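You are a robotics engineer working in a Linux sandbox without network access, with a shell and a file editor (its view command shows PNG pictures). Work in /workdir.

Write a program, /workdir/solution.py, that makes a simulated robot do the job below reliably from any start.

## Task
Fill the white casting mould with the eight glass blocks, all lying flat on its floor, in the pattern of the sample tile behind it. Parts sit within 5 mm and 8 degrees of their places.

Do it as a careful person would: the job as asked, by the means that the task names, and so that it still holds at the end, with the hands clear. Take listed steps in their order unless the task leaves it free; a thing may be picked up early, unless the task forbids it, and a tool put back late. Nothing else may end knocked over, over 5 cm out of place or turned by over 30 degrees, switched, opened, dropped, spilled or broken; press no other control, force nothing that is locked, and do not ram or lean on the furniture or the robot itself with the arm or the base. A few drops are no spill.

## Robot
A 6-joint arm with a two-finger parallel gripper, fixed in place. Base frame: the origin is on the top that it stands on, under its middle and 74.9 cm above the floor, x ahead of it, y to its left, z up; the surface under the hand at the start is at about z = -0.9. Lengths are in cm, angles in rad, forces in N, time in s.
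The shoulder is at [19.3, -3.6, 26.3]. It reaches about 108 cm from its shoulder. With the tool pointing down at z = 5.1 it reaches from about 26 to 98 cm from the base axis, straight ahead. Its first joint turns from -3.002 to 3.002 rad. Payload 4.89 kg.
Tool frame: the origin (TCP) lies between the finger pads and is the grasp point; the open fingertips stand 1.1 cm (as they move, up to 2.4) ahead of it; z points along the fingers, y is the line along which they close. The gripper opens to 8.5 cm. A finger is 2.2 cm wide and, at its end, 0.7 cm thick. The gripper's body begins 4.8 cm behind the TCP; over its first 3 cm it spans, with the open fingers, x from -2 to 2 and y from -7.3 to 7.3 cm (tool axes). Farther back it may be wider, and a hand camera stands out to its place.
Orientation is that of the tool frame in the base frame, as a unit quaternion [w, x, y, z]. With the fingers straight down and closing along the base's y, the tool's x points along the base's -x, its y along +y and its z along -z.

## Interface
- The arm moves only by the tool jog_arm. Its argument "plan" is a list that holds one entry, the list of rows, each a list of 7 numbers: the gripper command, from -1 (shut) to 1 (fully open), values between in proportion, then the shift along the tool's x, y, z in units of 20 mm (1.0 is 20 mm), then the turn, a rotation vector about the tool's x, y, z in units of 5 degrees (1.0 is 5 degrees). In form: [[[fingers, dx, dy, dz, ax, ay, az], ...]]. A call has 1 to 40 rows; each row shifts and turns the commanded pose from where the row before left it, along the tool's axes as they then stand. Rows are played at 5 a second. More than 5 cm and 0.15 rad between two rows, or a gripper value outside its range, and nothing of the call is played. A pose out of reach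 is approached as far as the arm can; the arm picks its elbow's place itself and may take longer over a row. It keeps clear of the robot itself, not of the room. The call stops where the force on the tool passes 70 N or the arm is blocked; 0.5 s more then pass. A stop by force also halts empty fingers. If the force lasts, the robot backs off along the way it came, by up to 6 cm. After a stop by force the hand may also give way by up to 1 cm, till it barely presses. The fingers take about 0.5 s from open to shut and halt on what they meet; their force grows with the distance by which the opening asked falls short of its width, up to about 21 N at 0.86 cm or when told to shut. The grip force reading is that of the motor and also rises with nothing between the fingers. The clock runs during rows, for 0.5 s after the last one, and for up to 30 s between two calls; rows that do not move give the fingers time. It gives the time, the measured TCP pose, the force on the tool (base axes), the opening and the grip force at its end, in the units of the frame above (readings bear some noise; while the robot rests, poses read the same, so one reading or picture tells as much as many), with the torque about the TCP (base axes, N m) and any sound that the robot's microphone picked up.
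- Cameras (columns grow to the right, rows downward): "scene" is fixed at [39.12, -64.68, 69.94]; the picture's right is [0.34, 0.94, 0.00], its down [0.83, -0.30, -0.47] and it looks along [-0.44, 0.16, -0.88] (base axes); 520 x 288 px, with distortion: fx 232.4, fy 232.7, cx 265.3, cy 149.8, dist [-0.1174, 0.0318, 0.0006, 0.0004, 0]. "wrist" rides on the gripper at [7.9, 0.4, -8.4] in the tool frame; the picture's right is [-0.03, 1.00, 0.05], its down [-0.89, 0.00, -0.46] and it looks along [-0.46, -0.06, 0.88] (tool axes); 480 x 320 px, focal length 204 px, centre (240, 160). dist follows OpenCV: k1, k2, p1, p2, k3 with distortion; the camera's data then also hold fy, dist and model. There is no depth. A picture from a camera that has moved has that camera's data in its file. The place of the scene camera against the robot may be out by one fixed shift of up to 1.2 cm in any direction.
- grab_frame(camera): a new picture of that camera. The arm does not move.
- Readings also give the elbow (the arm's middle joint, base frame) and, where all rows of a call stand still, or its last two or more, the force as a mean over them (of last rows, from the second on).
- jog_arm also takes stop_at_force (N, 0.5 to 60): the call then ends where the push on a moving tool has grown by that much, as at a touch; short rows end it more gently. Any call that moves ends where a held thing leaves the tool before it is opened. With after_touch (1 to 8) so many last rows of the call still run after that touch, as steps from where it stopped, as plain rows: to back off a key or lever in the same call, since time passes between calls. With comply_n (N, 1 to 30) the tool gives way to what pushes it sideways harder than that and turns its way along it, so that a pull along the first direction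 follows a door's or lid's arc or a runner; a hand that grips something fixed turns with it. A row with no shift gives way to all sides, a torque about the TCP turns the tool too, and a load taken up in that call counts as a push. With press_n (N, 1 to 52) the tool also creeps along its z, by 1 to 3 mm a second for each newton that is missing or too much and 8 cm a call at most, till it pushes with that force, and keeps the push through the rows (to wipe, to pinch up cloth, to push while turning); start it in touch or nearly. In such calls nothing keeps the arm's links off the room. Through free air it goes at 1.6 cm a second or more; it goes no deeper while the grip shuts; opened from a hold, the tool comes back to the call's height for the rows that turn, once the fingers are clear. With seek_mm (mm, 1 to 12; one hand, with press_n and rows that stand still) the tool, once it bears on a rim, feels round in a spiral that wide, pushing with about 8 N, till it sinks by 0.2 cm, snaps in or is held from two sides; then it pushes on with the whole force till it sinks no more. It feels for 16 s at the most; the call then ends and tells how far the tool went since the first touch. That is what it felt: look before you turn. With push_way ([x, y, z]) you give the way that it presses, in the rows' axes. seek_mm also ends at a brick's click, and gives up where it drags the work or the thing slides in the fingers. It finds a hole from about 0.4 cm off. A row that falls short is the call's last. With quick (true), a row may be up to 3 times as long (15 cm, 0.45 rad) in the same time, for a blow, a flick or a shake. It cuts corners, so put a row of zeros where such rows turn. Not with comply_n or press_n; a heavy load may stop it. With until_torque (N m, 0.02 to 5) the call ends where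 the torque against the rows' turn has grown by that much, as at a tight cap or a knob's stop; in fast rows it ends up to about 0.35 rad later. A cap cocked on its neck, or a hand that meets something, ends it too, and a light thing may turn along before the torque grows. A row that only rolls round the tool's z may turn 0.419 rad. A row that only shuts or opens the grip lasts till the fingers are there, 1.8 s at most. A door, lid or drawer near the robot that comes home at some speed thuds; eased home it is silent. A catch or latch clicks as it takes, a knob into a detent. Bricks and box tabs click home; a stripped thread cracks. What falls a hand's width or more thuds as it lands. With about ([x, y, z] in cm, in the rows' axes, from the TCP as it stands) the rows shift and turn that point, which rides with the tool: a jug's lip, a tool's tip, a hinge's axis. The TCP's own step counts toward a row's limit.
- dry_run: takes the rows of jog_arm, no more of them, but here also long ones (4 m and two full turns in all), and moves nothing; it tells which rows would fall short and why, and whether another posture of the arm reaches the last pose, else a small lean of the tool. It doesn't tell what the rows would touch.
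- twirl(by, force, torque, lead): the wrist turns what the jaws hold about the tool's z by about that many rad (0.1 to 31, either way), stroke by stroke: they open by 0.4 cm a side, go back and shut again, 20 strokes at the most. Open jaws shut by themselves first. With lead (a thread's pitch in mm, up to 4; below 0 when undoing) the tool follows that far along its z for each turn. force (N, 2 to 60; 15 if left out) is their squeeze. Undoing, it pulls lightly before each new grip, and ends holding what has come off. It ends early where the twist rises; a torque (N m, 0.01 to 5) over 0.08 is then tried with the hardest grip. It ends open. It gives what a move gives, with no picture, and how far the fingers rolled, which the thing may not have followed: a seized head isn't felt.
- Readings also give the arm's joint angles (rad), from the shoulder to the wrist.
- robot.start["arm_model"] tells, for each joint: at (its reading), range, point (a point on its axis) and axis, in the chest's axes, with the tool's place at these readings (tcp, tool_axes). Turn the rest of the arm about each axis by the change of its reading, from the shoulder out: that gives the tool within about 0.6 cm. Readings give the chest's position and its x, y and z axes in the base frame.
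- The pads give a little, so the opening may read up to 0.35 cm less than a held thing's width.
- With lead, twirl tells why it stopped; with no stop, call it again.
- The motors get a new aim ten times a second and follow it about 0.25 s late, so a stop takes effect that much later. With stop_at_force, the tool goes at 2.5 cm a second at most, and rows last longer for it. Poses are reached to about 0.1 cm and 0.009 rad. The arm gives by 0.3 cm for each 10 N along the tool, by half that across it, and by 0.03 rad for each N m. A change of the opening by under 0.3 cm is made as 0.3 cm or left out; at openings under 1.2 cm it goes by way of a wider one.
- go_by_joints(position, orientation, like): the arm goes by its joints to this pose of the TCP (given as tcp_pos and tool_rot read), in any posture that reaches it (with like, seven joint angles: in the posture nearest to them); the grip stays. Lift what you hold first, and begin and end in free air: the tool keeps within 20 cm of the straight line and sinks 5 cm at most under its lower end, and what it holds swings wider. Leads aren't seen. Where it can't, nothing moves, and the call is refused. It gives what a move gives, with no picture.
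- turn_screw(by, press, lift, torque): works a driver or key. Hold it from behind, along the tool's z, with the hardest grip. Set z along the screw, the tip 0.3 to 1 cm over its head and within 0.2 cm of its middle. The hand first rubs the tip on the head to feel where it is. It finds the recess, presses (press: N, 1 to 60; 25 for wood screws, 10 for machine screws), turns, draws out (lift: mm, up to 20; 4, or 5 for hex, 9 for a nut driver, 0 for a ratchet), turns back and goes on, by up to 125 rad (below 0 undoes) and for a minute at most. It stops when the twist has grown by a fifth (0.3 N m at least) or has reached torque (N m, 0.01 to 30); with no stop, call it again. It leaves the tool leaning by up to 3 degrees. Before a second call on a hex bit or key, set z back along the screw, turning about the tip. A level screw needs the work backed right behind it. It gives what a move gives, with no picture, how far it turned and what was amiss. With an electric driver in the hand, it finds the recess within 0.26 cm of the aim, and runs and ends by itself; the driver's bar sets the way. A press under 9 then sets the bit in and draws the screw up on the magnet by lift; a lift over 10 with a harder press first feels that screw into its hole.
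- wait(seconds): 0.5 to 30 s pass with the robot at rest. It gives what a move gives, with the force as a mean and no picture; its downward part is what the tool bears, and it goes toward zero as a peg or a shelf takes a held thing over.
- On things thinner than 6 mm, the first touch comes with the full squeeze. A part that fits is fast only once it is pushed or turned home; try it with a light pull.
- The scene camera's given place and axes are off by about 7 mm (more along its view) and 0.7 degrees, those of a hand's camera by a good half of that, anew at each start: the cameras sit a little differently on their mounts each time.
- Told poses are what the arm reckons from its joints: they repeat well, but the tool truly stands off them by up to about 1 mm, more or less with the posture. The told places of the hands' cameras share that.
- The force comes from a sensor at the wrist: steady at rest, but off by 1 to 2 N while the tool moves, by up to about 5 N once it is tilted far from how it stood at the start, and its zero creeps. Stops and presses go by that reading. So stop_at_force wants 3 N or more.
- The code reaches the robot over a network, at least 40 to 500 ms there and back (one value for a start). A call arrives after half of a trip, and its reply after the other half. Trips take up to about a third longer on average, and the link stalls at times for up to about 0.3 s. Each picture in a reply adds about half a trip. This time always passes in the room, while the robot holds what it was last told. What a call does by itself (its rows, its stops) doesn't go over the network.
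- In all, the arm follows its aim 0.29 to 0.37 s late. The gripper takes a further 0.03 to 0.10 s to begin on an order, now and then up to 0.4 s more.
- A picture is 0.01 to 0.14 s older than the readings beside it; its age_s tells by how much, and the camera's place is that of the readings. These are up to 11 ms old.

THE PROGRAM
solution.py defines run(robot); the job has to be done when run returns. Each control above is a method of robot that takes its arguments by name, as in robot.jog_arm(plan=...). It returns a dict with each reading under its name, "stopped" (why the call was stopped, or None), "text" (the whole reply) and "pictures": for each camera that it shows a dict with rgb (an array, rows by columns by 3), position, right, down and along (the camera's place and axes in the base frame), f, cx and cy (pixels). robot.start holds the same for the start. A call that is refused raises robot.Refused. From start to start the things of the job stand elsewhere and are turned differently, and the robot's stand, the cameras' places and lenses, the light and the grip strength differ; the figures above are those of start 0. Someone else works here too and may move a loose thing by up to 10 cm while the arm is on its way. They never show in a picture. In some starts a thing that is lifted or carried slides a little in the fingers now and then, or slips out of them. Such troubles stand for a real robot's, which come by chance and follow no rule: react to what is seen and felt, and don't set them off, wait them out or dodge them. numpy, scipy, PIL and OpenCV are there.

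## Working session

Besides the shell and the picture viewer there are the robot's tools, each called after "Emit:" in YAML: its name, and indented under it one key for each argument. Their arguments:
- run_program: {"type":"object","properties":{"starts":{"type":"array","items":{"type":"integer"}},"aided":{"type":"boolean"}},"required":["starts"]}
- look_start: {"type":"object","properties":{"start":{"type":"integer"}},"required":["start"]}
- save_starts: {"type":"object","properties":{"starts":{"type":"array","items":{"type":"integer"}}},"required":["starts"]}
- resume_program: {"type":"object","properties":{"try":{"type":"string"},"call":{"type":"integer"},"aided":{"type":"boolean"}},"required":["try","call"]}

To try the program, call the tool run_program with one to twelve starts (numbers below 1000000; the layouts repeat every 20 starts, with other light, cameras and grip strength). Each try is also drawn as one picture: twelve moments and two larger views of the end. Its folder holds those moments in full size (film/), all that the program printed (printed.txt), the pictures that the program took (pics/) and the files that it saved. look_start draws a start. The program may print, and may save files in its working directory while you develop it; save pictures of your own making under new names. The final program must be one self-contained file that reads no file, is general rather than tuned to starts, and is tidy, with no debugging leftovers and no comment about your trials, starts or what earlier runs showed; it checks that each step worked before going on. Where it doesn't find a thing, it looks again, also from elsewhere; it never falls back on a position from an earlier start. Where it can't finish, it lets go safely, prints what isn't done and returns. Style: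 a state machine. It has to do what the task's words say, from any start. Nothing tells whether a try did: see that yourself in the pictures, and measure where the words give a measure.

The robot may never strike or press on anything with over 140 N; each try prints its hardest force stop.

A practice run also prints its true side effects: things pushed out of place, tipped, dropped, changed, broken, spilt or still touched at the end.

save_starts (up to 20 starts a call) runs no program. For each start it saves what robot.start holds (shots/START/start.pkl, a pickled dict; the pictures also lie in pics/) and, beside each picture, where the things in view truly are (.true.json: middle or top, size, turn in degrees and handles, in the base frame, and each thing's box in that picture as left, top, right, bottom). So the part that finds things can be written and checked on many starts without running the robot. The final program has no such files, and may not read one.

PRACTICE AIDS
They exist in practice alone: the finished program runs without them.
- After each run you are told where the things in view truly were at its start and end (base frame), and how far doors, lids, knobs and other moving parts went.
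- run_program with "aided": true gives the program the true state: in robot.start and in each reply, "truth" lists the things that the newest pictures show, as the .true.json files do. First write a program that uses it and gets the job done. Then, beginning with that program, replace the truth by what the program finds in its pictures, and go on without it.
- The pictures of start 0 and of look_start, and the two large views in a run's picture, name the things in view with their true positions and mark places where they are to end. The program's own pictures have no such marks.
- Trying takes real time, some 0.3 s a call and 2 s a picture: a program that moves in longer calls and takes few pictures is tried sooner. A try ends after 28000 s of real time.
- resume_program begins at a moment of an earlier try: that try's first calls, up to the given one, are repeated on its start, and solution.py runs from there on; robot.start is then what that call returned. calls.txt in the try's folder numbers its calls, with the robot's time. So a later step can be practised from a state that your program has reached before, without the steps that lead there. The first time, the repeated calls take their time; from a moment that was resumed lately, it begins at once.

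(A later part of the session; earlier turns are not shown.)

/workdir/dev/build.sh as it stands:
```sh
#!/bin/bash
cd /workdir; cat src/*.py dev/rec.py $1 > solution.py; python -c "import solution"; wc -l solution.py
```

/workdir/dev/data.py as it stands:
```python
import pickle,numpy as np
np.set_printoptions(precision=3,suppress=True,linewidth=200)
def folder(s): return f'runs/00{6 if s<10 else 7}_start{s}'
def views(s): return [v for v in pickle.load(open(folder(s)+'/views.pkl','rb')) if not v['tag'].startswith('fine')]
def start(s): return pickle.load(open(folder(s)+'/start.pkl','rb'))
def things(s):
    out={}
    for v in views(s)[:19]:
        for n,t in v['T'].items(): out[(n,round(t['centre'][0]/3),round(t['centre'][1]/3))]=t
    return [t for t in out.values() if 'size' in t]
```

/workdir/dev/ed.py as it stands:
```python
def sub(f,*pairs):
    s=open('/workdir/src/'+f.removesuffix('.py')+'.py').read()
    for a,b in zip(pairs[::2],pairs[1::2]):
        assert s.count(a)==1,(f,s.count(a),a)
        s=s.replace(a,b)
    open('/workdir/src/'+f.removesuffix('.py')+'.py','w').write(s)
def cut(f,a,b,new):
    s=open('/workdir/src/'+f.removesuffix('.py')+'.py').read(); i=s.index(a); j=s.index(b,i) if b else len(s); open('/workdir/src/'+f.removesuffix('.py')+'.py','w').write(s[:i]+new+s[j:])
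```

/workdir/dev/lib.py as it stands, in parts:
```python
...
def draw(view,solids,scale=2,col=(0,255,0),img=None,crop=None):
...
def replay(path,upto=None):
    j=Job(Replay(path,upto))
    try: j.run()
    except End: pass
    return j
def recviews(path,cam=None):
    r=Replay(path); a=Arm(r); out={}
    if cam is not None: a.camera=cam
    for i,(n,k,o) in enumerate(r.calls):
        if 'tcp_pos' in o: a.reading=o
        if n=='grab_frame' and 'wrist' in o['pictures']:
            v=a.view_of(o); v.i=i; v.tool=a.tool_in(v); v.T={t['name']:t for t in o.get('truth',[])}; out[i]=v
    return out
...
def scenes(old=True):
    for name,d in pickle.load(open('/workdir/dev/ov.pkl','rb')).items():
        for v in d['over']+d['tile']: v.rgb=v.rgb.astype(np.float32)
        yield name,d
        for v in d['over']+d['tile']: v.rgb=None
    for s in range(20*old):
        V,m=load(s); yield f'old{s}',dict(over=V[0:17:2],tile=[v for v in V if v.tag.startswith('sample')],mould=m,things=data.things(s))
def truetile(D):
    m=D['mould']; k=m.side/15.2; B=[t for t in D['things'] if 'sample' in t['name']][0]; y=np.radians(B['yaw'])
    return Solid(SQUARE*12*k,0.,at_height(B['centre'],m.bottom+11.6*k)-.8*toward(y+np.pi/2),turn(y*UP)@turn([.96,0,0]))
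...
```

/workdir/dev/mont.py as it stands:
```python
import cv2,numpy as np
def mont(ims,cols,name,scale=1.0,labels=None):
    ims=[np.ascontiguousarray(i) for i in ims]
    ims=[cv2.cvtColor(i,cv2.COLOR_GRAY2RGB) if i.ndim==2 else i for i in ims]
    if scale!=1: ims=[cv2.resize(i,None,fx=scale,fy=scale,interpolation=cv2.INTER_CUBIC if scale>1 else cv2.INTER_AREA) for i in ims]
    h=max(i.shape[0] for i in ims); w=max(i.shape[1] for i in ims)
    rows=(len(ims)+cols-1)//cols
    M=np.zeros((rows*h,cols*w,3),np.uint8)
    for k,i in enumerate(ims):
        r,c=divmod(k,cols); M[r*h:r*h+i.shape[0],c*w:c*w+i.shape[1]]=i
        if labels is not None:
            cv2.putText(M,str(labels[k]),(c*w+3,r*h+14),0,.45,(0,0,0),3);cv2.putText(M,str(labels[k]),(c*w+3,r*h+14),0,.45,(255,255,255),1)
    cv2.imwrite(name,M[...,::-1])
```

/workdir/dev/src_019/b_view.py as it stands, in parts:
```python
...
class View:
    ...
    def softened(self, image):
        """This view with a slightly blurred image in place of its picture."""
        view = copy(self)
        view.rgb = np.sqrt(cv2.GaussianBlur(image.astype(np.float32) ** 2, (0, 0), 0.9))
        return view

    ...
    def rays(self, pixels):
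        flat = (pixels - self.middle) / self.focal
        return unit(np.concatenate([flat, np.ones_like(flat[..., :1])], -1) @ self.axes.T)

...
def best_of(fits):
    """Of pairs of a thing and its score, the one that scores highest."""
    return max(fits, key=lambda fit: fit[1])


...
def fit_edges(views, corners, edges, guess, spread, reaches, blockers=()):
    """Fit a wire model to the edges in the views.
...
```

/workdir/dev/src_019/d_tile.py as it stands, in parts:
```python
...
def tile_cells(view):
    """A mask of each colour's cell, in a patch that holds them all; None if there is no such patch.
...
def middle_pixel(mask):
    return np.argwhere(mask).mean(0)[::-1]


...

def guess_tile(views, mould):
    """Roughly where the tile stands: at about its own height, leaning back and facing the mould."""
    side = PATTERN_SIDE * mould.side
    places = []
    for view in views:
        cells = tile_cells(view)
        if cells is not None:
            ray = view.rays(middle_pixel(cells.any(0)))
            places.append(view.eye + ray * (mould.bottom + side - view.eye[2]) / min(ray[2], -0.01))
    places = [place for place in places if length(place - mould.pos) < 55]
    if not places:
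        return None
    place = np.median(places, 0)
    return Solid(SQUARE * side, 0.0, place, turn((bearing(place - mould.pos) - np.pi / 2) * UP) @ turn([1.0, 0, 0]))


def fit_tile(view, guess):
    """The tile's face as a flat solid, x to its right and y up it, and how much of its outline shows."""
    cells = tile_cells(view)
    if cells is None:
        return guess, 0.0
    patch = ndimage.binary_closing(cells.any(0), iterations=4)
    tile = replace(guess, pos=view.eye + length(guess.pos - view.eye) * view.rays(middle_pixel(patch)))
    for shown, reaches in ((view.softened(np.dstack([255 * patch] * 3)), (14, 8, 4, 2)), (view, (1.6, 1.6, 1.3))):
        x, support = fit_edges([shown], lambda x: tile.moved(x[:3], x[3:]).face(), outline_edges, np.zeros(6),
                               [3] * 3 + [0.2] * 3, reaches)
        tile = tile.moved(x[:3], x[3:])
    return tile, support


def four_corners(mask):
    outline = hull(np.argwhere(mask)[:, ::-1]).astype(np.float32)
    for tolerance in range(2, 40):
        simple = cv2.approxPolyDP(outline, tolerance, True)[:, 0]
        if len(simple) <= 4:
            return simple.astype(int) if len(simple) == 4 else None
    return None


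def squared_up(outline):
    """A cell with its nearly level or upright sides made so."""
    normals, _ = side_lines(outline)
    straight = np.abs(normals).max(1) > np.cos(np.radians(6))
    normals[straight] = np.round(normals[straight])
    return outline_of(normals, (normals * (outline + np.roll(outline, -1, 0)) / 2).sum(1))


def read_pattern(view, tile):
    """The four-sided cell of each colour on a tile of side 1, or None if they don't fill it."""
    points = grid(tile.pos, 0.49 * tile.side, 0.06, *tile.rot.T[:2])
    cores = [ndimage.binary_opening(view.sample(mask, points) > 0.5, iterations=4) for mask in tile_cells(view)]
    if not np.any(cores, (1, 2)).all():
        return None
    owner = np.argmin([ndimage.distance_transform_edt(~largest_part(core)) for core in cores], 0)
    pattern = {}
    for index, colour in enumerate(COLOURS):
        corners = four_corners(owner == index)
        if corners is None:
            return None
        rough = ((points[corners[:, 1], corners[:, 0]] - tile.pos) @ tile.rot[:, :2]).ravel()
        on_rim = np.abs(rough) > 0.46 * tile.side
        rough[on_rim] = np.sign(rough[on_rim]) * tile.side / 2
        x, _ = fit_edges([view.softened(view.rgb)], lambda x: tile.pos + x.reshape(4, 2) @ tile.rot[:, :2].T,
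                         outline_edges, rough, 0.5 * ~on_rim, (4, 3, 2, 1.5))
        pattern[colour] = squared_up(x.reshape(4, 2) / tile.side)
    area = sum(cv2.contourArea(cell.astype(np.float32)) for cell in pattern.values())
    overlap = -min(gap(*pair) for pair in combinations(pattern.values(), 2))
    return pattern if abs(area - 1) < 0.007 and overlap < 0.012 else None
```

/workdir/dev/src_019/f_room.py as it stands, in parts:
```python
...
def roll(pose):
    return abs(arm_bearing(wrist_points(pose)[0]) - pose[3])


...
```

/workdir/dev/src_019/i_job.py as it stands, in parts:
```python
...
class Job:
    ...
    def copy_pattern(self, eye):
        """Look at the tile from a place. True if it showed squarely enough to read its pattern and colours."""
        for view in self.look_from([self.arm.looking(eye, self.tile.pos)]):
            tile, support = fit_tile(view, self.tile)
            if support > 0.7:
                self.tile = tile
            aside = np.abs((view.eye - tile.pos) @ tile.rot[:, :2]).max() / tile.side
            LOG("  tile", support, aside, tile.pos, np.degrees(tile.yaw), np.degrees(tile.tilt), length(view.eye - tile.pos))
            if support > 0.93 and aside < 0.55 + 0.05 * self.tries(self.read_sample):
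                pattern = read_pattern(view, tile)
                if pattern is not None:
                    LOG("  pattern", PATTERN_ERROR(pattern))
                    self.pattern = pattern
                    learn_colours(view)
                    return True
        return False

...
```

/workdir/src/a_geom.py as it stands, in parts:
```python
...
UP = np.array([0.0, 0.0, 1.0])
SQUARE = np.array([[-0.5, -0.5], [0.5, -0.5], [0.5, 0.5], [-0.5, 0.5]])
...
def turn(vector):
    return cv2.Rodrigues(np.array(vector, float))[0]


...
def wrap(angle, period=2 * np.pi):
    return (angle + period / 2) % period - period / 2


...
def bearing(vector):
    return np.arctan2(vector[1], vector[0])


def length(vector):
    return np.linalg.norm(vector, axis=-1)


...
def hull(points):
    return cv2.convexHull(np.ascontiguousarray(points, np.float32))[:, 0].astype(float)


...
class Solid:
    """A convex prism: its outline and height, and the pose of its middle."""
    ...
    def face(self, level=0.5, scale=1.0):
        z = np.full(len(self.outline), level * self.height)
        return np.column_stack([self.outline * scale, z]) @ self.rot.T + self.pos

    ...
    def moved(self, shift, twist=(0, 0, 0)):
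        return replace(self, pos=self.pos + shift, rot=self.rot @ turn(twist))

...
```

```bash
cd /workdir && sed -n 331,600p src/i_job.py; cat dev/rec.py; cat dev/sum.py; cat dev/t_tile.py dev/mkcache.py
```

```text
            if apart(seen, block) > 0.5:
                return self.choose
            self.grip = replace(grip, pose=placing(block.relative(grip.pose[:3], axes_of(grip.pose)), seen))
            return self.grasp
        return self.search

    def grasp(self):
        arm, grip = self.arm, self.grip
        self.down.pop(self.colour, None)
        arm.fingers = opening_command(grip.opening)
        above = shifted(grip.pose, -3.0 * axes_of(grip.pose)[:, 2])
        arm.move(above)
        if arm.feel(grip.pose, stride=0.3):
            arm.grip(0)
            LOG("  width", arm.opening, grip.width, arm.pose - grip.pose)
            if abs(arm.opening - grip.width) < (0.3 if grip.exact else 1.2):
                block, arm.load, self.misses = self.loose.pop(self.colour), grip.held, 0
                if not grip.exact:
                    return self.set_aside
                view = arm.look()
                tool = arm.tool_in(view)
                block = replace(block, rot=tool[1] @ grip.held.rot)
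                arm.load = fit_block([view], block, [0.1, 0.1, 0, 0, 0, 0], (5, 3, 2), ())[0].relative(*tool)
                LOG("  held", grip.held.pos, arm.load.pos)
                return self.carry
            arm.grip(grip.opening)
        arm.move(above)
        self.misses += 1
        return self.search

    def carry(self):
        """Bring the block over its place, and see how it and the mould lie now."""
        arm = self.arm
        entry, _ = self.slot()
        if self.strays() or not self.travel(placing(arm.load, self.in_room(entry).moved((entry.height + 1.2) * UP))):
            return self.set_aside
        view = arm.look()
        tool = arm.tool_in(view)
        block = arm.load.carried(*tool)
        seen, support = max((fit_block([view], block.moved(-slide * UP), [0, 0, 0.3, 0, 0, 0], (5, 3, 2), ())
                             for slide in (0, 0.4)), key=lambda fit: fit[1] + 0.1 * fit[0].top)
        LOG("  slide", block.top - seen.top, support)
        if abs(arm.opening - self.grip.width) > 0.3 or support < 0.6 - 0.1 * self.tries(self.carry):
            return self.set_aside
        if seen.top < block.top - 0.18:
            arm.load = seen.relative(*tool)
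        view.hand.append(seen)
        moved = self.track_mould([view])
        return self.insert if moved is not None and moved < 0.5 else self.inspect

    def finger_room(self, pose, spare):
        """How far the fingers would stay from everything at a pose, even when opened wider by some."""
        pads = pad_points(self.arm.opening, self.arm.opening + spare)
        return room_round(pose[:3] + pads @ axes_of(pose).T, self.obstacles())

    def insert(self):
        """Lower the block by touch as far as the fingers may go, slide it against its walls and let go."""
        arm = self.arm
        entry, snug = self.slot()
        attempt = (self.tries(self.insert) - 1) % len(SIDESTEPS)
        entry = entry.moved(at_height(SIDESTEPS[attempt], 0))
        down, home = (placing(arm.load, self.in_room(block)) for block in (entry, snug))
        lift = next(z for z in np.arange(0.06, 20, 0.02) if self.finger_room(shifted(home, z * UP), 1.0) > 0.14)
        down, home = shifted(down, lift * UP), shifted(home, lift * UP)
        down = next(pose for pose in np.linspace(down, home, 11) if self.finger_room(pose, 0.0) > 0.08)
        above = np.r_[down[:2], arm.aim[2], down[3:]]
        arm.move(above)
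        free = arm.feel(down, force=4)
        LOG("  in", entry.pos - snug.pos, lift, free, arm.pose - down, arm.reading["ft_force"])
        if arm.pose[2] > down[2] + 0.42:
            arm.move(above)
            return self.set_aside if attempt == len(SIDESTEPS) - 1 else self.carry
        arm.feel(np.r_[home[:2], max(home[2], arm.aim[2]), home[3:]], force=8, stride=0.15)
        LOG("  slid", arm.pose - home, arm.reading["ft_force"])
        arm.load = None
        arm.grip(arm.opening + 1.0)
        self.seated[self.colour] = snug
        arm.rise(4, stride=1.5)
        return self.inspect

    def inspect(self):
        """Look into the mould, and see that each block that was put there lies flat at home."""
        if self.arm.load is None:
            self.arm.fingers = 1.0
        views = self.look_at(self.mould.pos, 11)
        moved = self.track_mould(views)
        if moved is None and self.track_mould(self.look_at(self.mould.pos, CRUISE)) is None:
            return self.withdraw
        if moved is None or moved > 3:
            return self.inspect
        if self.arm.load is not None:
            return self.carry
        for colour, block in list(self.seated.items()):
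            block = self.in_room(block)
            if all(gap(block.footprint(), stray.footprint()) > -0.5 for stray in self.loose.values()):
                self.locate(views, colour, block.pos, 8, tumbled=True)
        LOG("  seats", [(c[:3], b.pos[:2] - self.homes[c].pos[:2]) for c, b in self.seated.items()])
        return self.choose

    def touch(self, point, depth):
        """Lower the shut fingers onto a point, or up to a depth below it. Gives the height of the touch, if any."""
        arm = self.arm
        poses = {swing: pointing(point + fingertip(0) * UP, arm.aim[3] + swing) for swing in np.arange(-3, 3.5, 0.5)}
        pose = poses[min(poses, key=lambda swing: abs(swing) + arm.strain(poses[swing]))]
        arm.fingers = -1.0
        if not self.travel(shifted(pose, 2.2 * UP)) or arm.feel(shifted(pose, -depth * UP), force=3.5, stride=0.12):
            return np.nan
        return arm.pose[2] - fingertip(0)

    def gauge(self):
        """Feel the block's top, which tells whether it is down on the mould's floor."""
        block = self.in_room(self.seated[self.colour])
        top = self.touch(at_height(block.pos, block.top), 0.7)
        self.arm.rise(2)
        self.down[self.colour] = abs(top - block.top) < 0.25
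        LOG("  gauge", self.down[self.colour], top - block.top)
        if self.down[self.colour]:
            return self.choose
        self.loose[self.colour] = self.in_room(self.seated.pop(self.colour))
        return self.search

    # ---- states: putting things right

    def lost(self):
        """The block has slipped out: it lies somewhere under the hand."""
        arm = self.arm
        self.loose[self.colour] = arm.load.carried(arm.aim[:3], axes_of(arm.aim))
        arm.load = None
        arm.rise(3)
        return self.search

    def search(self):
        """Look closely round the block's last place, for it and for the blocks that may have moved with it."""
        self.arm.fingers = 1.0
        near = self.loose[self.colour].pos
        views = self.look_at(near, 13)
        if length(near - self.mould.pos) < 14:
            self.track_mould(views)
        if not views or not self.locate(views, self.colour, near, 12, tumbled=True):
            return self.scan
        for colour, block in list(self.loose.items()):
            if colour != self.colour and length(block.pos - near) < 16:
                self.locate(views, colour, block.pos, 8, tumbled=not self.lies_flat(block))
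        block = self.loose.get(self.colour)
        if block is not None and not self.lies_flat(block) and length((block.pos - near)[:2]) > 4:
            return self.search
        return self.inspect if length(near - self.mould.pos) < 14 or self.tries(self.set_aside) else self.choose

    def scan(self):
        """Look over the whole table for a block that isn't where it was."""
        self.arm.fingers = 1.0
        self.loose.pop(self.colour, None)
        views = self.look_round(at_height(self.mould.pos, CRUISE), [20 - 4 * self.tries(self.scan)] * 8)
        if self.track_mould(views) is None:
            return self.choose
        if not self.locate(views, self.colour, self.mould.pos, 50, tumbled=True) or self.colour in self.seated:
            return self.choose
        return self.search if self.tries(self.scan) < 3 else self.approach

    def nudge(self):
        """Slide a block that lies just off its place, or has caught on an edge there, home under the fingertips."""
        arm = self.arm
        block = self.loose.get(self.colour) or self.in_room(self.seated.pop(self.colour))
        entry, snug = self.slot()
        goal = self.in_room(snug if self.down.pop(self.colour, block.tilt < 0.01) else entry)
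        self.loose[self.colour] = block
        if np.isfinite(self.touch(block.face().mean(0), 0.9)):
            slide = at_height(goal.pos - block.pos + 0.4 * block.rot[:, 2], 0)
            arm.drag(arm.aim + np.r_[slide, wrap(goal.yaw - block.yaw), 0, 0])
            LOG("  drag", slide, arm.reading["ft_force"])
        arm.rise(3)
        return self.search

    def free_spots(self):
        """Patches of the table where a block is easy to get at, the best first."""
        room = self.arm.room
        spots = room.ground[::2, ::2].reshape(-1, 3)
        space = np.minimum(room_round(spots[:, None] + UP, [self.mould, *self.blocks()]), room.free(spots))
        cost = (3 * np.maximum(8 - space, 0) + 2 * np.maximum(14 - room.free(spots + 10 * UP), 0)
                + np.maximum(np.abs(length((spots - SHOULDER)[:, :2]) - 62) - 16, 0)
                + 8 * np.maximum(np.abs(bearing(spots.T)) - 1.3, 0)
                + 0.1 * length(spots - self.arm.aim[:3]) + 0.2 * length(spots - self.mould.pos))
        cost[space < 5] = np.inf
        for spot in self.used_spots[len(self.used_spots) - self.tries(self.set_aside) + 1:]:
            cost += 3 * (length(spots - spot) < 6)
        for _ in range(8):
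            if np.isfinite(cost.min()):
                spot = spots[cost.argmin()]
                cost[length(spots - spot) < 5] = np.inf
                yield at_height(spot, self.table)

    def set_aside(self):
        """Lay the held block on the table, the right way up and so that it can be gripped afresh."""
        arm = self.arm
        lean, tilt = best_lean(arm.load)
        choices = []
        for (rank, spot), swing in product(enumerate(self.free_spots()), (0, 0.8, -0.8, 1.6, -1.6)):
            laid = arm.load.carried(np.zeros(3), axes_of([0, 0, 0, arm.aim[3] + swing, *lean]))
            laid = laid.moved(spot - at_height(laid.pos, laid.bottom))
            pose = placing(arm.load, laid)
            cost = 0.7 * rank + 0.3 * abs(swing) + arm.strain(pose)
            if cost < min((choice[0] for choice in choices), default=np.inf) + 1 and hand_is_clear(pose, [table_solid(self.table), *self.obstacles()]):
                flat = laid.laid_on(self.table)
                onward = min((grip.cost for grip in self.grips_on(flat)), default=50)
                choices.append((cost + onward, pose, flat if tilt < 0.1 else laid))
        for cost, pose, laid in sorted(choices, key=lambda choice: choice[0]):
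            LOG("  aside", cost, pose, tilt)
            if self.travel(shifted(pose, 3 * UP)):
                arm.feel(shifted(pose, -0.3 * UP), force=4)
                arm.load = None
                arm.grip(arm.opening + 2.0)
                arm.move(shifted(arm.aim, -3 * axes_of(pose)[:, 2]), shifted(arm.aim, 3 * UP - 3 * axes_of(pose)[:, 2]))
                self.loose[self.colour] = laid
                self.used_spots.append(laid.pos)
                troubled = self.tries(self.search) or self.tries(self.carry) or not self.lies_flat(laid)
                return self.search if troubled else self.choose
        return self.withdraw

    def withdraw(self):
        """Set down whatever is still held, and take the hand clear."""
        arm = self.arm
        if arm.load is not None:
            arm.load = None
            arm.feel(shifted(arm.aim, (self.table - arm.aim[2]) * UP), force=4, stride=0.4)
            arm.grip(arm.opening + 1.0)
        arm.rise(np.clip(CRUISE - arm.aim[2], 0, 15))
        return None


def run(robot):
    Job(robot).run()


# ======== development recorder
import pickle as _pickle, traceback as _tb
np.set_printoptions(precision=2, suppress=True, linewidth=200)
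_log = []
_CAP = [750]
def _fmt(a):
    if isinstance(a, (float, np.floating)): return '%.2f' % a
    if isinstance(a, (list, tuple)): return '(' + ' '.join(_fmt(x) for x in a) + ')'
    if isinstance(a, Grip): return _fmt([a.pose, a.width, a.opening, a.exact, a.cost])
    return str(a)
def _truth(colour):
    for n, k, o in _Rec.calls[::-1]:
        for t in o.get('truth', []) if n == 'grab_frame' else []:
            if t['name'] == colour + ' glass block': return 'TRUE %s %d %d' % (t['centre'], t['yaw'], t['tilt'])
    return ''
def LOG(*a):
    if a[0] in ('  block',): a = (*a, _truth(a[1]))
    _log.append(' '.join(_fmt(x) for x in a) + ('   #%d' % len(_Rec.calls) if not isinstance(a[0], str) else ''))
class _Rec:
    calls = []
    def __init__(s, r): s.r = r; s.start = r.start; s.Refused = r.Refused
    def __getattr__(s, n):
        def f(**k):
            assert len(s.calls) < _CAP[0], 'call cap'
            o = getattr(s.r, n)(**k); s.calls.append((n, k, o))
            if o.get('stopped'): LOG('  STOP', o['stopped'][:60], o.get('ft_force'))
            if n == 'dry_run' and 'every row' not in o['text']: LOG('  DRY', o['text'][:130].replace('\n', ' '))
            for key in o:
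                if key not in s.start and key not in ('taken',) and n == 'jog_arm' and 'mean' not in key and 'allow' not in key and 'stopped in' not in key and 'so far' not in key: LOG('  KEY', key[:80], str(o[key])[:80])
            return o
        return f
_TP={c:np.array(p)/12-.5 for c,p in dict(blue=[(0,0),(3,0),(4.8,3.8),(0,3.8)],teal=[(3,0),(8.6,0),(7.4,3.8),(4.8,3.8)],green=[(8.6,0),(12,0),(12,3.8),(7.4,3.8)],orange=[(0,3.8),(7,3.8),(4.6,8.2),(0,8.2)],yellow=[(7,3.8),(12,3.8),(12,8.2),(4.6,8.2)],purple=[(0,8.2),(4.4,8.2),(2.8,12),(0,12)],red=[(4.4,8.2),(7.6,8.2),(9.2,12),(2.8,12)],black=[(7.6,8.2),(12,8.2),(12,12),(9.2,12)]).items()}
def PATTERN_ERROR(p): return np.array([12*length(p[c][:,None]-_TP[c]).min(1).max() for c in COLOURS])
_run = run
def run(robot):
    _Rec.calls.clear(); _log.clear()
    r = _Rec(robot)
    try: _run(r)
    except Exception: print(_tb.format_exc()[-600:]); _log.append(_tb.format_exc())
    finally:
        _pickle.dump((dict(robot.start), r.calls), open('rec.pkl', 'wb')); open('log.txt', 'w').write('\n'.join(_log) + '\n')
import sys,glob,pickle,re,collections
import numpy as np
np.set_printoptions(precision=2,suppress=True,linewidth=200)
P=dict(blue=(2.4,1.9),teal=(5.8,1.9),green=(9.7,1.9),orange=(3.5,6),yellow=(8.3,6),purple=(2.2,10.1),red=(6,10.1),black=(9.8,10.1))
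for d in sorted(sum((glob.glob(f'/workdir/runs/{a}*') for a in sys.argv[1:]),[]),key=lambda d:(d.split('_start')[0],int(re.findall(r'start(\d+)',d)[0]))):
    try: L=open(d+'/log.txt').read().split('\n')
    except OSError: print(d,'no log'); continue
    st=collections.Counter(l.split()[1] for l in L if l[:1].isdigit())
    seat=[float(l.split()[-1]) for l in L if l.startswith('  gauge T')]
    pat=[max(map(float,re.findall(r'[\d.]+',l))) for l in L if l.startswith('  pattern')]
    base=dict(find_mould=1,survey=1,read_sample=1,take_stock=1,study_sample=1,measure_mould=1,approach=8,grasp=8,carry=8,insert=8,inspect=8,gauge=8,withdraw=1)
    s=d.split('/')[-1]+' '+' '.join(f'{k}:{v}' for k,v in st.items() if k!='choose' and v!=base.get(k))+f' pat{pat} proud {sum(l.startswith("  gauge False") for l in L)}'
    if seat: s+=' gauge %.2f..%.2f'%(min(seat),max(seat))+' KEY'*any(l.startswith('  KEY') for l in L)
    start,calls=pickle.load(open(d+'/rec.pkl','rb')); T={}
    for n,k,o in calls:
        for t in o.get('truth',[]) if n=='grab_frame' else []: T[t['name']]=t
    if T:
        m=T['casting mould']; k=m['size'][0]/15.2; b=[T[c+' glass block'] for c in P]
        y=m['yaw']+90*round((b[6]['yaw']-m['yaw'])/90); a=np.radians(y); R=np.array([[np.cos(a),-np.sin(a)],[np.sin(a),np.cos(a)]])
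        e=[np.linalg.norm((np.array(t['centre'][:2])-m['centre'][:2])@R-(np.array(P[c])-6)*k) for c,t in zip(P,b)]
        s+=' | err %.2f yaw %d tilt %d dz %.1f'%(max(e),max(abs((t['yaw']-y+180)%360-180) for t in b),max(t['tilt'] for t in b),np.ptp([t['centre'][2] for t in b]))
    print(s,'#%d'%len(calls))
from lib import *
R=[]
for name,D in scenes():
    t=truetile(D); m=D['mould']; g=guess_tile(D['over'],m); out=[]
    for v in D['tile'][:9]:
        tile,sup=fit_tile(v,g); off=(v.eye-tile.pos)@tile.rot
        if sup<.7: out.append('sup %.2f'%sup); continue
        pat=read_pattern(v,tile) if np.abs(off[:2]).max()<7 else 0
        e=np.nan if pat is None else PATTERN_ERROR(pat).max() if pat else 0
        r=[np.abs(off[:2]).max(),sup,length(tile.pos-t.pos),np.degrees(length(turn_vector(tile.rot@t.rot.T))),e]; R.append(r)
        if r[2]>1.5 or r[3]>5 or not e<.16: out.append('%s %s'%(off.round(),np.array(r[1:])))
    if out: print(name,g and round(length(g.pos-t.pos),1),' | '.join(out))
R=np.array(R); R=R[R[:,0]<7]; print(len(R),np.isnan(R[:,4]).sum(),np.nanpercentile(R,[0,50,90,100],axis=0))
# cache of overview + tile views of whole runs
from lib import *
import re,os
out=pickle.load(open('dev/ov.pkl','rb')) if os.path.exists('dev/ov.pkl') else {}
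for d in sum((glob.glob(f'runs/{a}*') for a in sys.argv[1:]),[]):
    name=d.split('/')[1]; L=open(d+'/log.txt').read()
    m=re.findall(r'(?:take_stock|withdraw) None   #(\d+)',L)
    if name in out or not m: continue
    n=int(m[0]); k=int(re.findall(r'_sample None   #(\d+)',L)[0])
    j=replay(name,k); V=recviews(name,j.arm.camera); T={}
    for v in V.values():
        if v.i<n:
            for nm,t in v.T.items(): T[(nm,round(t['centre'][0]/3),round(t['centre'][1]/3))]=t
    tv=[V[i] for i in V if k<=i<n]
    for v in j.overviews+tv: v.rgb=v.rgb.astype(np.uint8)
    out[name]=dict(over=j.overviews,tile=tv,mould=j.mould,things=[t for t in T.values() if 'size' in t])
pickle.dump(out,open('dev/ov.pkl','wb')); print(len(out))
```

```bash
cd /workdir && cat > dev/d40.py <<'EOF'
from lib import *
j=replay('019_start40',30); V=recviews('019_start40',j.arm.camera)
print(j.arm.camera.white, list(V))
g=guess_tile(j.overviews,j.mould); print(g.pos,np.degrees(g.yaw))
ims=[]
for i in [k for k in V if k>=30][:3]:
    v=V[i]; t,s=fit_tile(v,g); print(s,t.pos,[ (x['name'],x['centre'],x.get('yaw')) for x in v.T.values() if 'sample' in x['name']])
    ims.append(draw(v,[t],4,crop=440))
    c=tile_cells(v); pal=np.array([(255,0,0),(255,128,0),(255,255,0),(0,200,0),(0,200,200),(0,0,255),(160,0,255),(255,255,255)])
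    w=copy(v); w.rgb=(c[...,None]*pal[:,None,None]).max(0).astype(np.float32)
    ims.append(draw(w,[t],4,crop=440))
im=np.vstack([np.hstack(ims[0::2]),np.hstack(ims[1::2])]); cv2.imwrite('dev/o.png',im[...,::-1])
EOF
python dev/d40.py
```

```text
[191.35 193.24 179.5 ] [4, 5, 8, 11, 14, 17, 20, 23, 26, 29, 32, 35, 38, 41, 44, 47, 50, 53, 56, 59]
[ 46.21 -52.88   9.97] -86.455352182669
0.734375 [ 45.78 -53.47   9.27] [('sample board', [45.9, -53.0, 7.0], -119.0)]
0.71875 [ 45.46 -53.52   9.5 ] [('sample board', [45.9, -53.0, 7.0], -119.0)]
0.9375 [ 44.96 -53.07   9.86] [('sample board', [45.9, -53.0, 7.0], -119.0)]
```

View /workdir/dev/o.png

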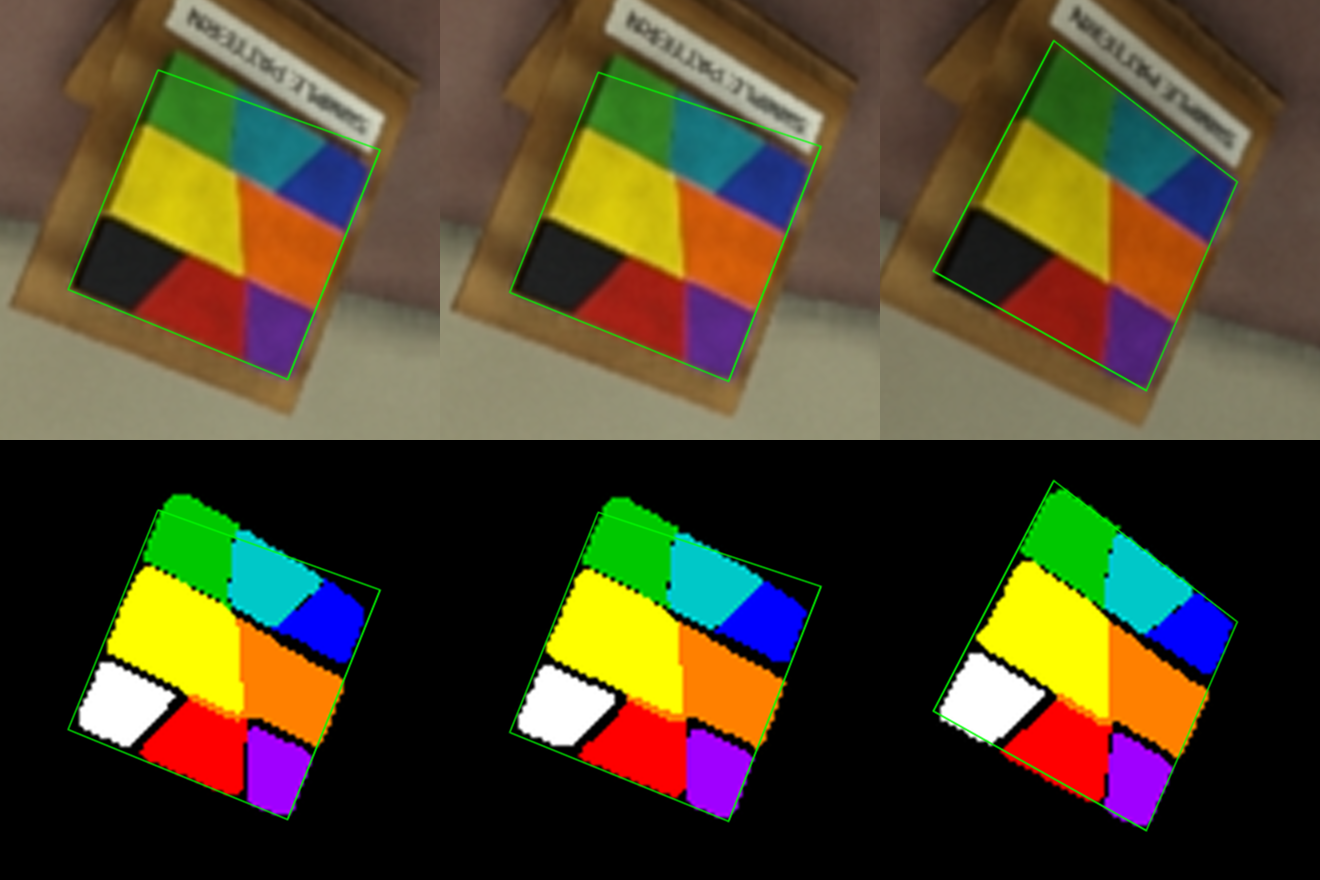

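```bash
cd /workdir && python dev/mkcache.py 019 2>&1 | tail -3; cat > dev/d41.py <<'EOF'
from lib import *
for name,D in scenes():
    t=truetile(D); m=D['mould']; g=guess_tile(D['over'],m)
    print(name, 'guess-true yaw %.0f'%np.degrees(wrap(g.yaw-t.yaw)), 'mould-true %.0f'%np.degrees(wrap(m.yaw-t.yaw,np.pi/2)), 'mould-guess %.0f'%np.degrees(wrap(m.yaw-g.yaw,np.pi/2)), 'pos err %.1f'%length(g.pos-t.pos), 'dist %.0f'%length((t.pos-m.pos)[:2]))
EOF
python dev/d41.py
```

```text
38
011_start1 guess-true yaw -21 mould-true 14 mould-guess 35 pos err 1.4 dist 24
011_start4 guess-true yaw -16 mould-true -8 mould-guess 8 pos err 1.2 dist 24
012_start6 guess-true yaw -13 mould-true -18 mould-guess -4 pos err 1.4 dist 24
012_start2 guess-true yaw 15 mould-true -7 mould-guess -22 pos err 1.3 dist 31
012_start7 guess-true yaw -17 mould-true -26 mould-guess -9 pos err 0.7 dist 31
012_start9 guess-true yaw 21 mould-true 2 mould-guess -20 pos err 1.6 dist 21
012_start3 guess-true yaw -9 mould-true -10 mould-guess -1 pos err 1.6 dist 21
012_start0 guess-true yaw 32 mould-true 10 mould-guess -22 pos err 1.6 dist 25
012_start5 guess-true yaw 31 mould-true 21 mould-guess -11 pos err 1.6 dist 24
012_start8 guess-true yaw 17 mould-true 5 mould-guess -12 pos err 0.8 dist 22
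013_start12 guess-true yaw 31 mould-true -43 mould-guess 15 pos err 0.9 dist 33
013_start15 guess-true yaw -28 mould-true -2 mould-guess 26 pos err 1.4 dist 24
013_start16 guess-true yaw 35 mould-true 35 mould-guess 0 pos err 1.8 dist 29
013_start14 guess-true yaw 5 mould-true -25 mould-guess -30 pos err 1.3 dist 30
013_start10 guess-true yaw 17 mould-true 4 mould-guess -13 pos err 1.0 dist 22
013_start18 guess-true yaw 7 mould-true -5 mould-guess -12 pos err 1.8 dist 24
013_start13 guess-true yaw -3 mould-true -33 mould-guess -31 pos err 1.4 dist 20
013_start19 guess-true yaw -7 mould-true -3 mould-guess 4 pos err 1.3 dist 21
013_start17 guess-true yaw 1 mould-true -23 mould-guess -24 pos err 0.6 dist 32
013_start11 guess-true yaw -24 mould-true -37 mould-guess -14 pos err 0.9 dist 31
015_start23 guess-true yaw -9 mould-true -10 mould-guess -1 pos err 1.6 dist 22
015_start35 guess-true yaw -28 mould-true -2 mould-guess 26 pos err 1.4 dist 24
015_start21 guess-true yaw -21 mould-true 15 mould-guess 35 pos err 1.2 dist 24
015_start28 guess-true yaw 17 mould-true 5 mould-guess -11 pos err 1.5 dist 22
015_start22 guess-true yaw 14 mould-true -7 mould-guess -22 pos err 0.7 dist 31
015_start29 guess-true yaw 21 mould-true 2 mould-guess -20 pos err 1.6 dist 21
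019_start42 guess-true yaw 14 mould-true -7 mould-guess -22 pos err 1.3 dist 31
019_start44 guess-true yaw -17 mould-true -9 mould-guess 8 pos err 1.3 dist 24
019_start45 guess-true yaw 31 mould-true 21 mould-guess -11 pos err 1.6 dist 24
019_start43 guess-true yaw -10 mould-true -10 mould-guess -0 pos err 1.9 dist 21
019_start41 guess-true yaw -21 mould-true 15 mould-guess 36 pos err 1.5 dist 24
019_start40 guess-true yaw 33 mould-true 11 mould-guess -22 pos err 1.1 dist 25
019_start37 guess-true yaw 2 mould-true -23 mould-guess -25 pos err 0.7 dist 32
019_start49 guess-true yaw 21 mould-true 2 mould-guess -20 pos err 1.6 dist 21
019_start36 guess-true yaw 34 mould-true 35 mould-guess 1 pos err 1.6 dist 29
019_start46 guess-true yaw -14 mould-true -18 mould-guess -4 pos err 1.6 dist 24
019_start39 guess-true yaw -6 mould-true -3 mould-guess 3 pos err 1.2 dist 21
019_start38 guess-true yaw 6 mould-true -5 mould-guess -11 pos err 1.4 dist 25
old0 guess-true yaw 32 mould-true 11 mould-guess -21 pos err 0.6 dist 25
old1 guess-true yaw -20 mould-true 15 mould-guess 35 pos err 0.9 dist 24
old2 guess-true yaw 15 mould-true -7 mould-guess -22 pos err 0.5 dist 31
old3 guess-true yaw -8 mould-true -10 mould-guess -2 pos err 0.7 dist 19
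old4 guess-true yaw -17 mould-true -8 mould-guess 8 pos err 0.8 dist 24
old5 guess-true yaw 31 mould-true 21 mould-guess -11 pos err 0.7 dist 24
old6 guess-true yaw -13 mould-true -18 mould-guess -5 pos err 0.7 dist 24
old7 guess-true yaw -17 mould-true -26 mould-guess -9 pos err 0.5 dist 31
old8 guess-true yaw 16 mould-true 5 mould-guess -11 pos err 0.8 dist 22
old9 guess-true yaw 21 mould-true 2 mould-guess -19 pos err 0.7 dist 21
old10 guess-true yaw 16 mould-true 4 mould-guess -12 pos err 0.8 dist 22
old11 guess-true yaw -23 mould-true -37 mould-guess -14 pos err 0.9 dist 31
old12 guess-true yaw 32 mould-true -44 mould-guess 15 pos err 0.6 dist 33
old13 guess-true yaw -4 mould-true -34 mould-guess -29 pos err 1.0 dist 20
old14 guess-true yaw 3 mould-true -25 mould-guess -28 pos err 0.4 dist 30
old15 guess-true yaw -30 mould-true -2 mould-guess 28 pos err 1.0 dist 24
old16 guess-true yaw 35 mould-true 35 mould-guess 0 pos err 0.6 dist 29
old17 guess-true yaw 1 mould-true -23 mould-guess -24 pos err 0.6 dist 32
old18 guess-true yaw 6 mould-true -5 mould-guess -11 pos err 0.9 dist 24
old19 guess-true yaw -8 mould-true -3 mould-guess 5 pos err 0.6 dist 21
```

```bash
cd /workdir && python dev/t_tile.py > /tmp/before.txt 2>&1; cd dev && cat > e_tmp.py <<'EOF'
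from ed import *
cut('d_tile', '    tile = replace(guess, pos=view.eye', 'def four_corners', '''    place = view.eye + length(guess.pos - view.eye) * view.rays(middle_pixel(patch))
    stages = (view.softened(np.dstack([255 * patch] * 3)), (14, 8, 4, 2)), (view, (1.6, 1.6, 1.3))

    def fitted(tile):
        for shown, reaches in stages:
            x, support = fit_edges([shown], lambda x: tile.moved(x[:3], x[3:]).face(), outline_edges, np.zeros(6),
                                   [3] * 3 + [0.2] * 3, reaches)
            tile = tile.moved(x[:3], x[3:])
        return tile, support

    return best_of(fitted(replace(guess, pos=place, rot=turn(swing * UP) @ guess.rot)) for swing in (0, 0.45, -0.45))


''')
EOF
python e_tmp.py; cd ..; sed -n 58,85p src/d_tile.py; python dev/t_tile.py > /tmp/after.txt 2>&1; cut -c1-250 /tmp/before.txt; echo; cut -c1-250 /tmp/after.txt
```

```text
    place = np.median(places, 0)
    return Solid(SQUARE * side, 0.0, place, turn((bearing(place - mould.pos) - np.pi / 2) * UP) @ turn([1.0, 0, 0]))


def fit_tile(view, guess):
    """The tile's face as a flat solid, x to its right and y up it, and how much of its outline shows."""
    cells = tile_cells(view)
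    if cells is None:
        return guess, 0.0
    patch = ndimage.binary_closing(cells.any(0), iterations=4)
    place = view.eye + length(guess.pos - view.eye) * view.rays(middle_pixel(patch))
    stages = (view.softened(np.dstack([255 * patch] * 3)), (14, 8, 4, 2)), (view, (1.6, 1.6, 1.3))

    def fitted(tile):
        for shown, reaches in stages:
            x, support = fit_edges([shown], lambda x: tile.moved(x[:3], x[3:]).face(), outline_edges, np.zeros(6),
                                   [3] * 3 + [0.2] * 3, reaches)
            tile = tile.moved(x[:3], x[3:])
        return tile, support

    return best_of(fitted(replace(guess, pos=place, rot=turn(swing * UP) @ guess.rot)) for swing in (0, 0.45, -0.45))


def four_corners(mask):
    outline = hull(np.argwhere(mask)[:, ::-1]).astype(np.float32)
    for tolerance in range(2, 40):
        simple = cv2.approxPolyDP(outline, tolerance, True)[:, 0]
        if len(simple) <= 4:
011_start4 1.2 [ 0.  5. 35.] [1.   0.03 2.05 0.17]
013_start12 0.9 [16. 11. 28.] [0.75 0.63 5.08 0.  ]
013_start15 1.4 [ 0.  6. 34.] [1.   0.24 0.9   nan]
015_start21 1.2 [ 1.  6. 33.] [1.   0.23 2.43 0.16]
019_start40 1.1 [-10.   4.  37.] [ 0.73  1.09 37.6   0.  ] | [-11.   4.  36.] [ 0.72  0.95 40.17  0.  ] | [14. 11. 32.] [0.94 0.58 5.73 0.  ] | [-15.   5.  38.] [ 0.8   0.67 42.24  0.  ] | [19. 13. 27.] [0.92 1.65 3.14 0.  ]
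old5 0.7 [-11.   4.  30.] [ 0.79  1.06 32.41  0.  ]
old15 1.0 [ 1.  3. 29.] [1.   0.33 1.58  nan]
99 2 [[1.66 0.98 0.03 0.08 0.03]
 [5.9  1.   0.2  0.87 0.1 ]
 [6.74 1.   0.53 1.59 0.13]
 [6.99 1.   0.72 2.82 0.17]]

011_start4 1.2 [ 0.  5. 35.] [1.   0.03 2.05 0.17]
012_start0 1.6 [-17.   2.  33.] [ 0.78  0.99 61.37  0.  ]
012_start5 1.6 [18. 10. 27.] [0.97 1.96 0.27 0.  ]
013_start12 0.9 [16. 11. 28.] [0.75 0.63 5.08 0.  ]
013_start15 1.4 [ 0.  6. 34.] [1.   0.24 0.9   nan]
015_start21 1.2 [ 1.  6. 33.] [1.   0.23 2.43 0.16]
019_start40 1.1 [14. 11. 32.] [0.94 0.58 5.73 0.  ] | [19. 13. 27.] [0.92 1.65 3.14 0.  ]
old15 1.0 [ 1.  3. 29.] [1.   0.33 1.58  nan]
99 2 [[1.66 0.98 0.03 0.08 0.03]
 [5.9  1.   0.2  0.87 0.1 ]
 [6.74 1.   0.53 1.59 0.13]
 [6.99 1.   0.72 2.82 0.17]]
```

```bash
cd /workdir/dev && cat > e_tmp.py <<'EOF'
from ed import *
cut('d_tile', '    place = view.eye + length(guess.pos', 'def four_corners', '''    place = view.eye + length(guess.pos - view.eye) * view.rays(middle_pixel(patch))
    stages = (view.softened(np.dstack([255 * patch] * 3)), (14, 8, 4, 2)), (view, (1.6, 1.6, 1.3))

    def fitted(x):
        for shown, reaches in stages:
            x, support = fit_edges([shown], lambda x: tile_solid(x, guess.side).face(), outline_edges, x,
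                                   [3, 3, 3, 0.3, 0.2], reaches)
        return tile_solid(x, guess.side), support

    return best_of(fitted([*place, guess.yaw + swing, guess.tilt]) for swing in (0, 0.45, -0.45))


''')
sub('d_tile', '''    return Solid(SQUARE * side, 0.0, place, turn((bearing(place - mould.pos) - np.pi / 2) * UP) @ turn([1.0, 0, 0]))''',
'''    return tile_solid([*place, bearing(place - mould.pos) - np.pi / 2, 1.0], side)''',
'''def guess_tile(views, mould):''', '''def tile_solid(x, side):
    """The tile's face from its place, yaw and tilt: a flat solid with x to its right and y up it."""
    return Solid(SQUARE * side, 0.0, np.array(x[:3]), turn(x[3] * UP) @ turn([x[4], 0, 0]))


def guess_tile(views, mould):''',
'''"""The tile's face as a flat solid, x to its right and y up it, and how much of its outline shows."""''', '''"""The tile's face, and how much of its outline shows."""''')
EOF
python e_tmp.py; cd ..; python dev/t_tile.py > /tmp/after.txt 2>&1; cut -c1-250 /tmp/after.txt
```

```text
011_start4 1.2 [ 0.  5. 35.] [1.   0.04 2.06 0.18]
012_start0 1.6 sup 0.50
012_start5 1.6 sup 0.69
012_start8 0.8 [ 6.  5. 34.] [1.   0.19 0.68 0.17]
013_start12 0.9 sup 0.69
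013_start15 1.4 [-0.  6. 34.] [1.   0.24 1.2   nan]
013_start16 1.8 [18. 13. 24.] [0.91 1.8  3.73 0.  ]
015_start35 1.4 sup 0.69
015_start21 1.2 [-1.  6. 33.] [1.   0.23 1.09 0.18]
019_start40 1.1 [20. 13. 26.] [0.89 2.05 3.15 0.  ]
old15 1.0 [ 0.  3. 29.] [1.   0.32 0.51  nan]
98 2 [[1.51 0.98 0.04 0.08 0.04]
 [5.8  1.   0.2  0.69 0.09]
 [6.7  1.   0.54 1.32 0.13]
 [6.99 1.   0.72 2.13 0.18]]
```

```bash
cd /workdir && cat > dev/d42.py <<'EOF'
from lib import *
ims=[]
pal=np.array([(255,0,0),(255,128,0),(255,255,0),(0,200,0),(0,200,200),(0,0,255),(160,0,255),(255,255,255)])
for name,D in scenes(False):
    if name not in ('012_start0','012_start5','013_start12','015_start35','013_start15'): continue
    t=truetile(D); m=D['mould']; g=guess_tile(D['over'],m)
    for n,v in enumerate(D['tile'][:9]):
        tile,sup=fit_tile(v,g)
        if sup<.8 or (name=='013_start15' and read_pattern(v,tile) is None):
            print(name,n,sup,(v.eye-t.pos)@t.rot,np.degrees(wrap(tile.yaw-t.yaw)),length(tile.pos-t.pos))
            c=tile_cells(v); w=copy(v); w.rgb=(c[...,None]*pal[:,None,None]).max(0).astype(np.float32)
            ims.append(np.vstack([draw(v,[tile],3,crop=300),draw(w,[tile],3,crop=300)]))
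cv2.imwrite('dev/o.png',np.hstack(ims)[...,::-1])
EOF
python dev/d42.py
```

```text
012_start0 2 0.5 [19.98 11.02 29.71] 0.11927196058245908 1.3048188549622268
012_start5 2 0.6875 [19.05 10.99 28.32] 0.03604612840533987 0.9904156404441293
013_start12 2 0.6875 [18.97 10.07 27.45] 0.818130343869369 0.29139028238681175
013_start15 4 1.0 [ 0.22  6.38 34.04] 1.1156122235100039 0.24413797377971047
015_start35 0 0.6875 [-17.31  10.59  27.29] 0.5025298951032184 0.19806461519778742
```

View /workdir/dev/o.png

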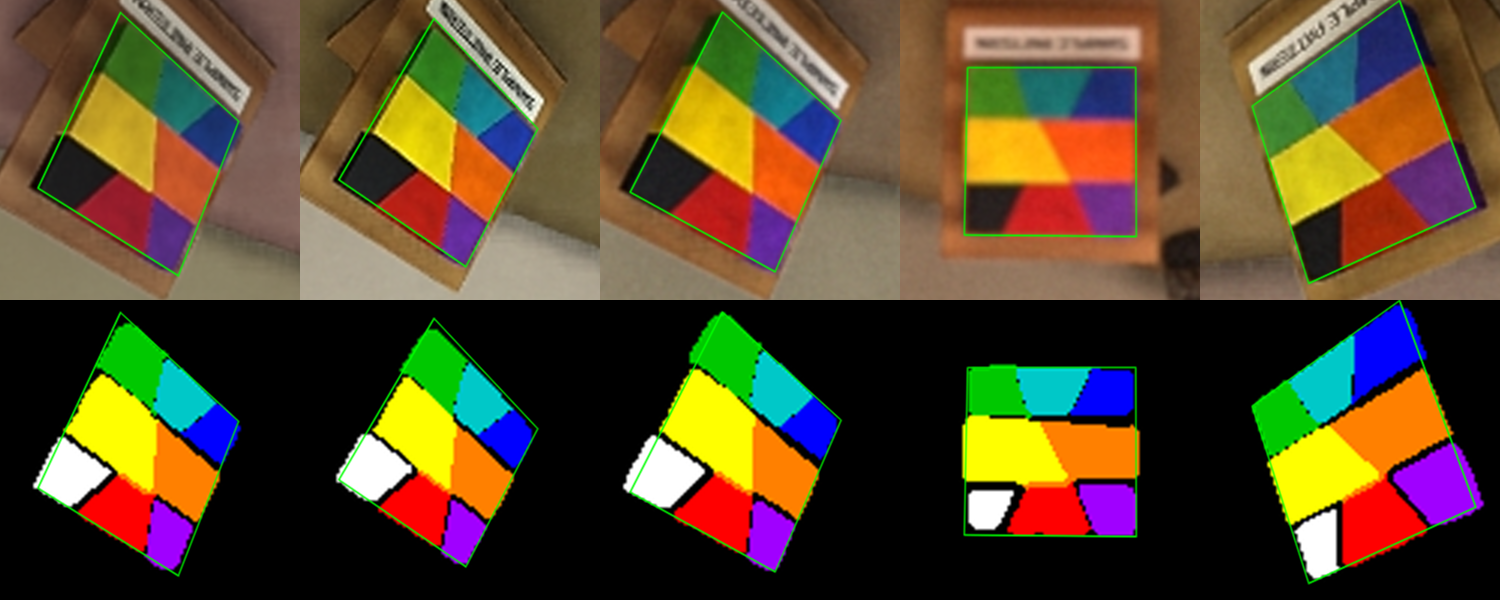

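```bash
cd /workdir/dev && cat > e_tmp.py <<'EOF'
from ed import *
cut('d_tile', 'def four_corners', 'def squared_up', '''def four_corners(mask):
    """The pixels at the four corners that add most to a mask's area."""
    outline = hull(np.argwhere(mask)[:, ::-1])
    while len(outline) > 4:
        sides = np.stack([np.roll(outline, shift, 0) - outline for shift in (-1, 1)], 1)
        outline = np.delete(outline, np.abs(np.linalg.det(sides)).argmin(), 0)
    return outline.astype(int)


''')
sub('d_tile', '''        if corners is None:
            return None
''', '')
sub('i_job', '''            if support > 0.7:
                self.tile = tile''', '''            if support > 0.45:
                self.tile = tile''')
EOF
python e_tmp.py; cd ..; sed -i 's/if sup<.7:/if sup<.45:/' dev/t_tile.py; python dev/t_tile.py > /tmp/after.txt 2>&1; cut -c1-250 /tmp/after.txt
```

```text
011_start4 1.2 [ 0.  5. 35.] [1.   0.04 2.06 0.18]
012_start0 1.6 [19. 13. 28.] [0.5  1.3  5.96 0.  ]
012_start8 0.8 [ 6.  5. 34.] [1.   0.19 0.68 0.17]
013_start16 1.8 [18. 13. 24.] [0.91 1.8  3.73 0.  ]
015_start21 1.2 [-1.  6. 33.] [1.   0.23 1.09 0.18] | [ 0.  5. 33.] [1.   0.29 1.2  0.17]
019_start40 1.1 [20. 13. 26.] [0.89 2.05 3.15 0.  ]
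old15 1.0 [ 0.  3. 29.] [1.   0.32 0.51  nan]
98 1 [[1.51 0.98 0.04 0.08 0.04]
 [5.8  1.   0.2  0.69 0.09]
 [6.7  1.   0.54 1.32 0.13]
 [6.99 1.   0.72 2.13 0.18]]
```

```bash
cd /workdir && dev/build.sh && cp -r src dev/src_020 && du -sh runs && df -h /workdir | tail -1
```

```text
1826 solution.py
6.4G	runs
/dev/vda        252G  8.4G   73G  11% /
```

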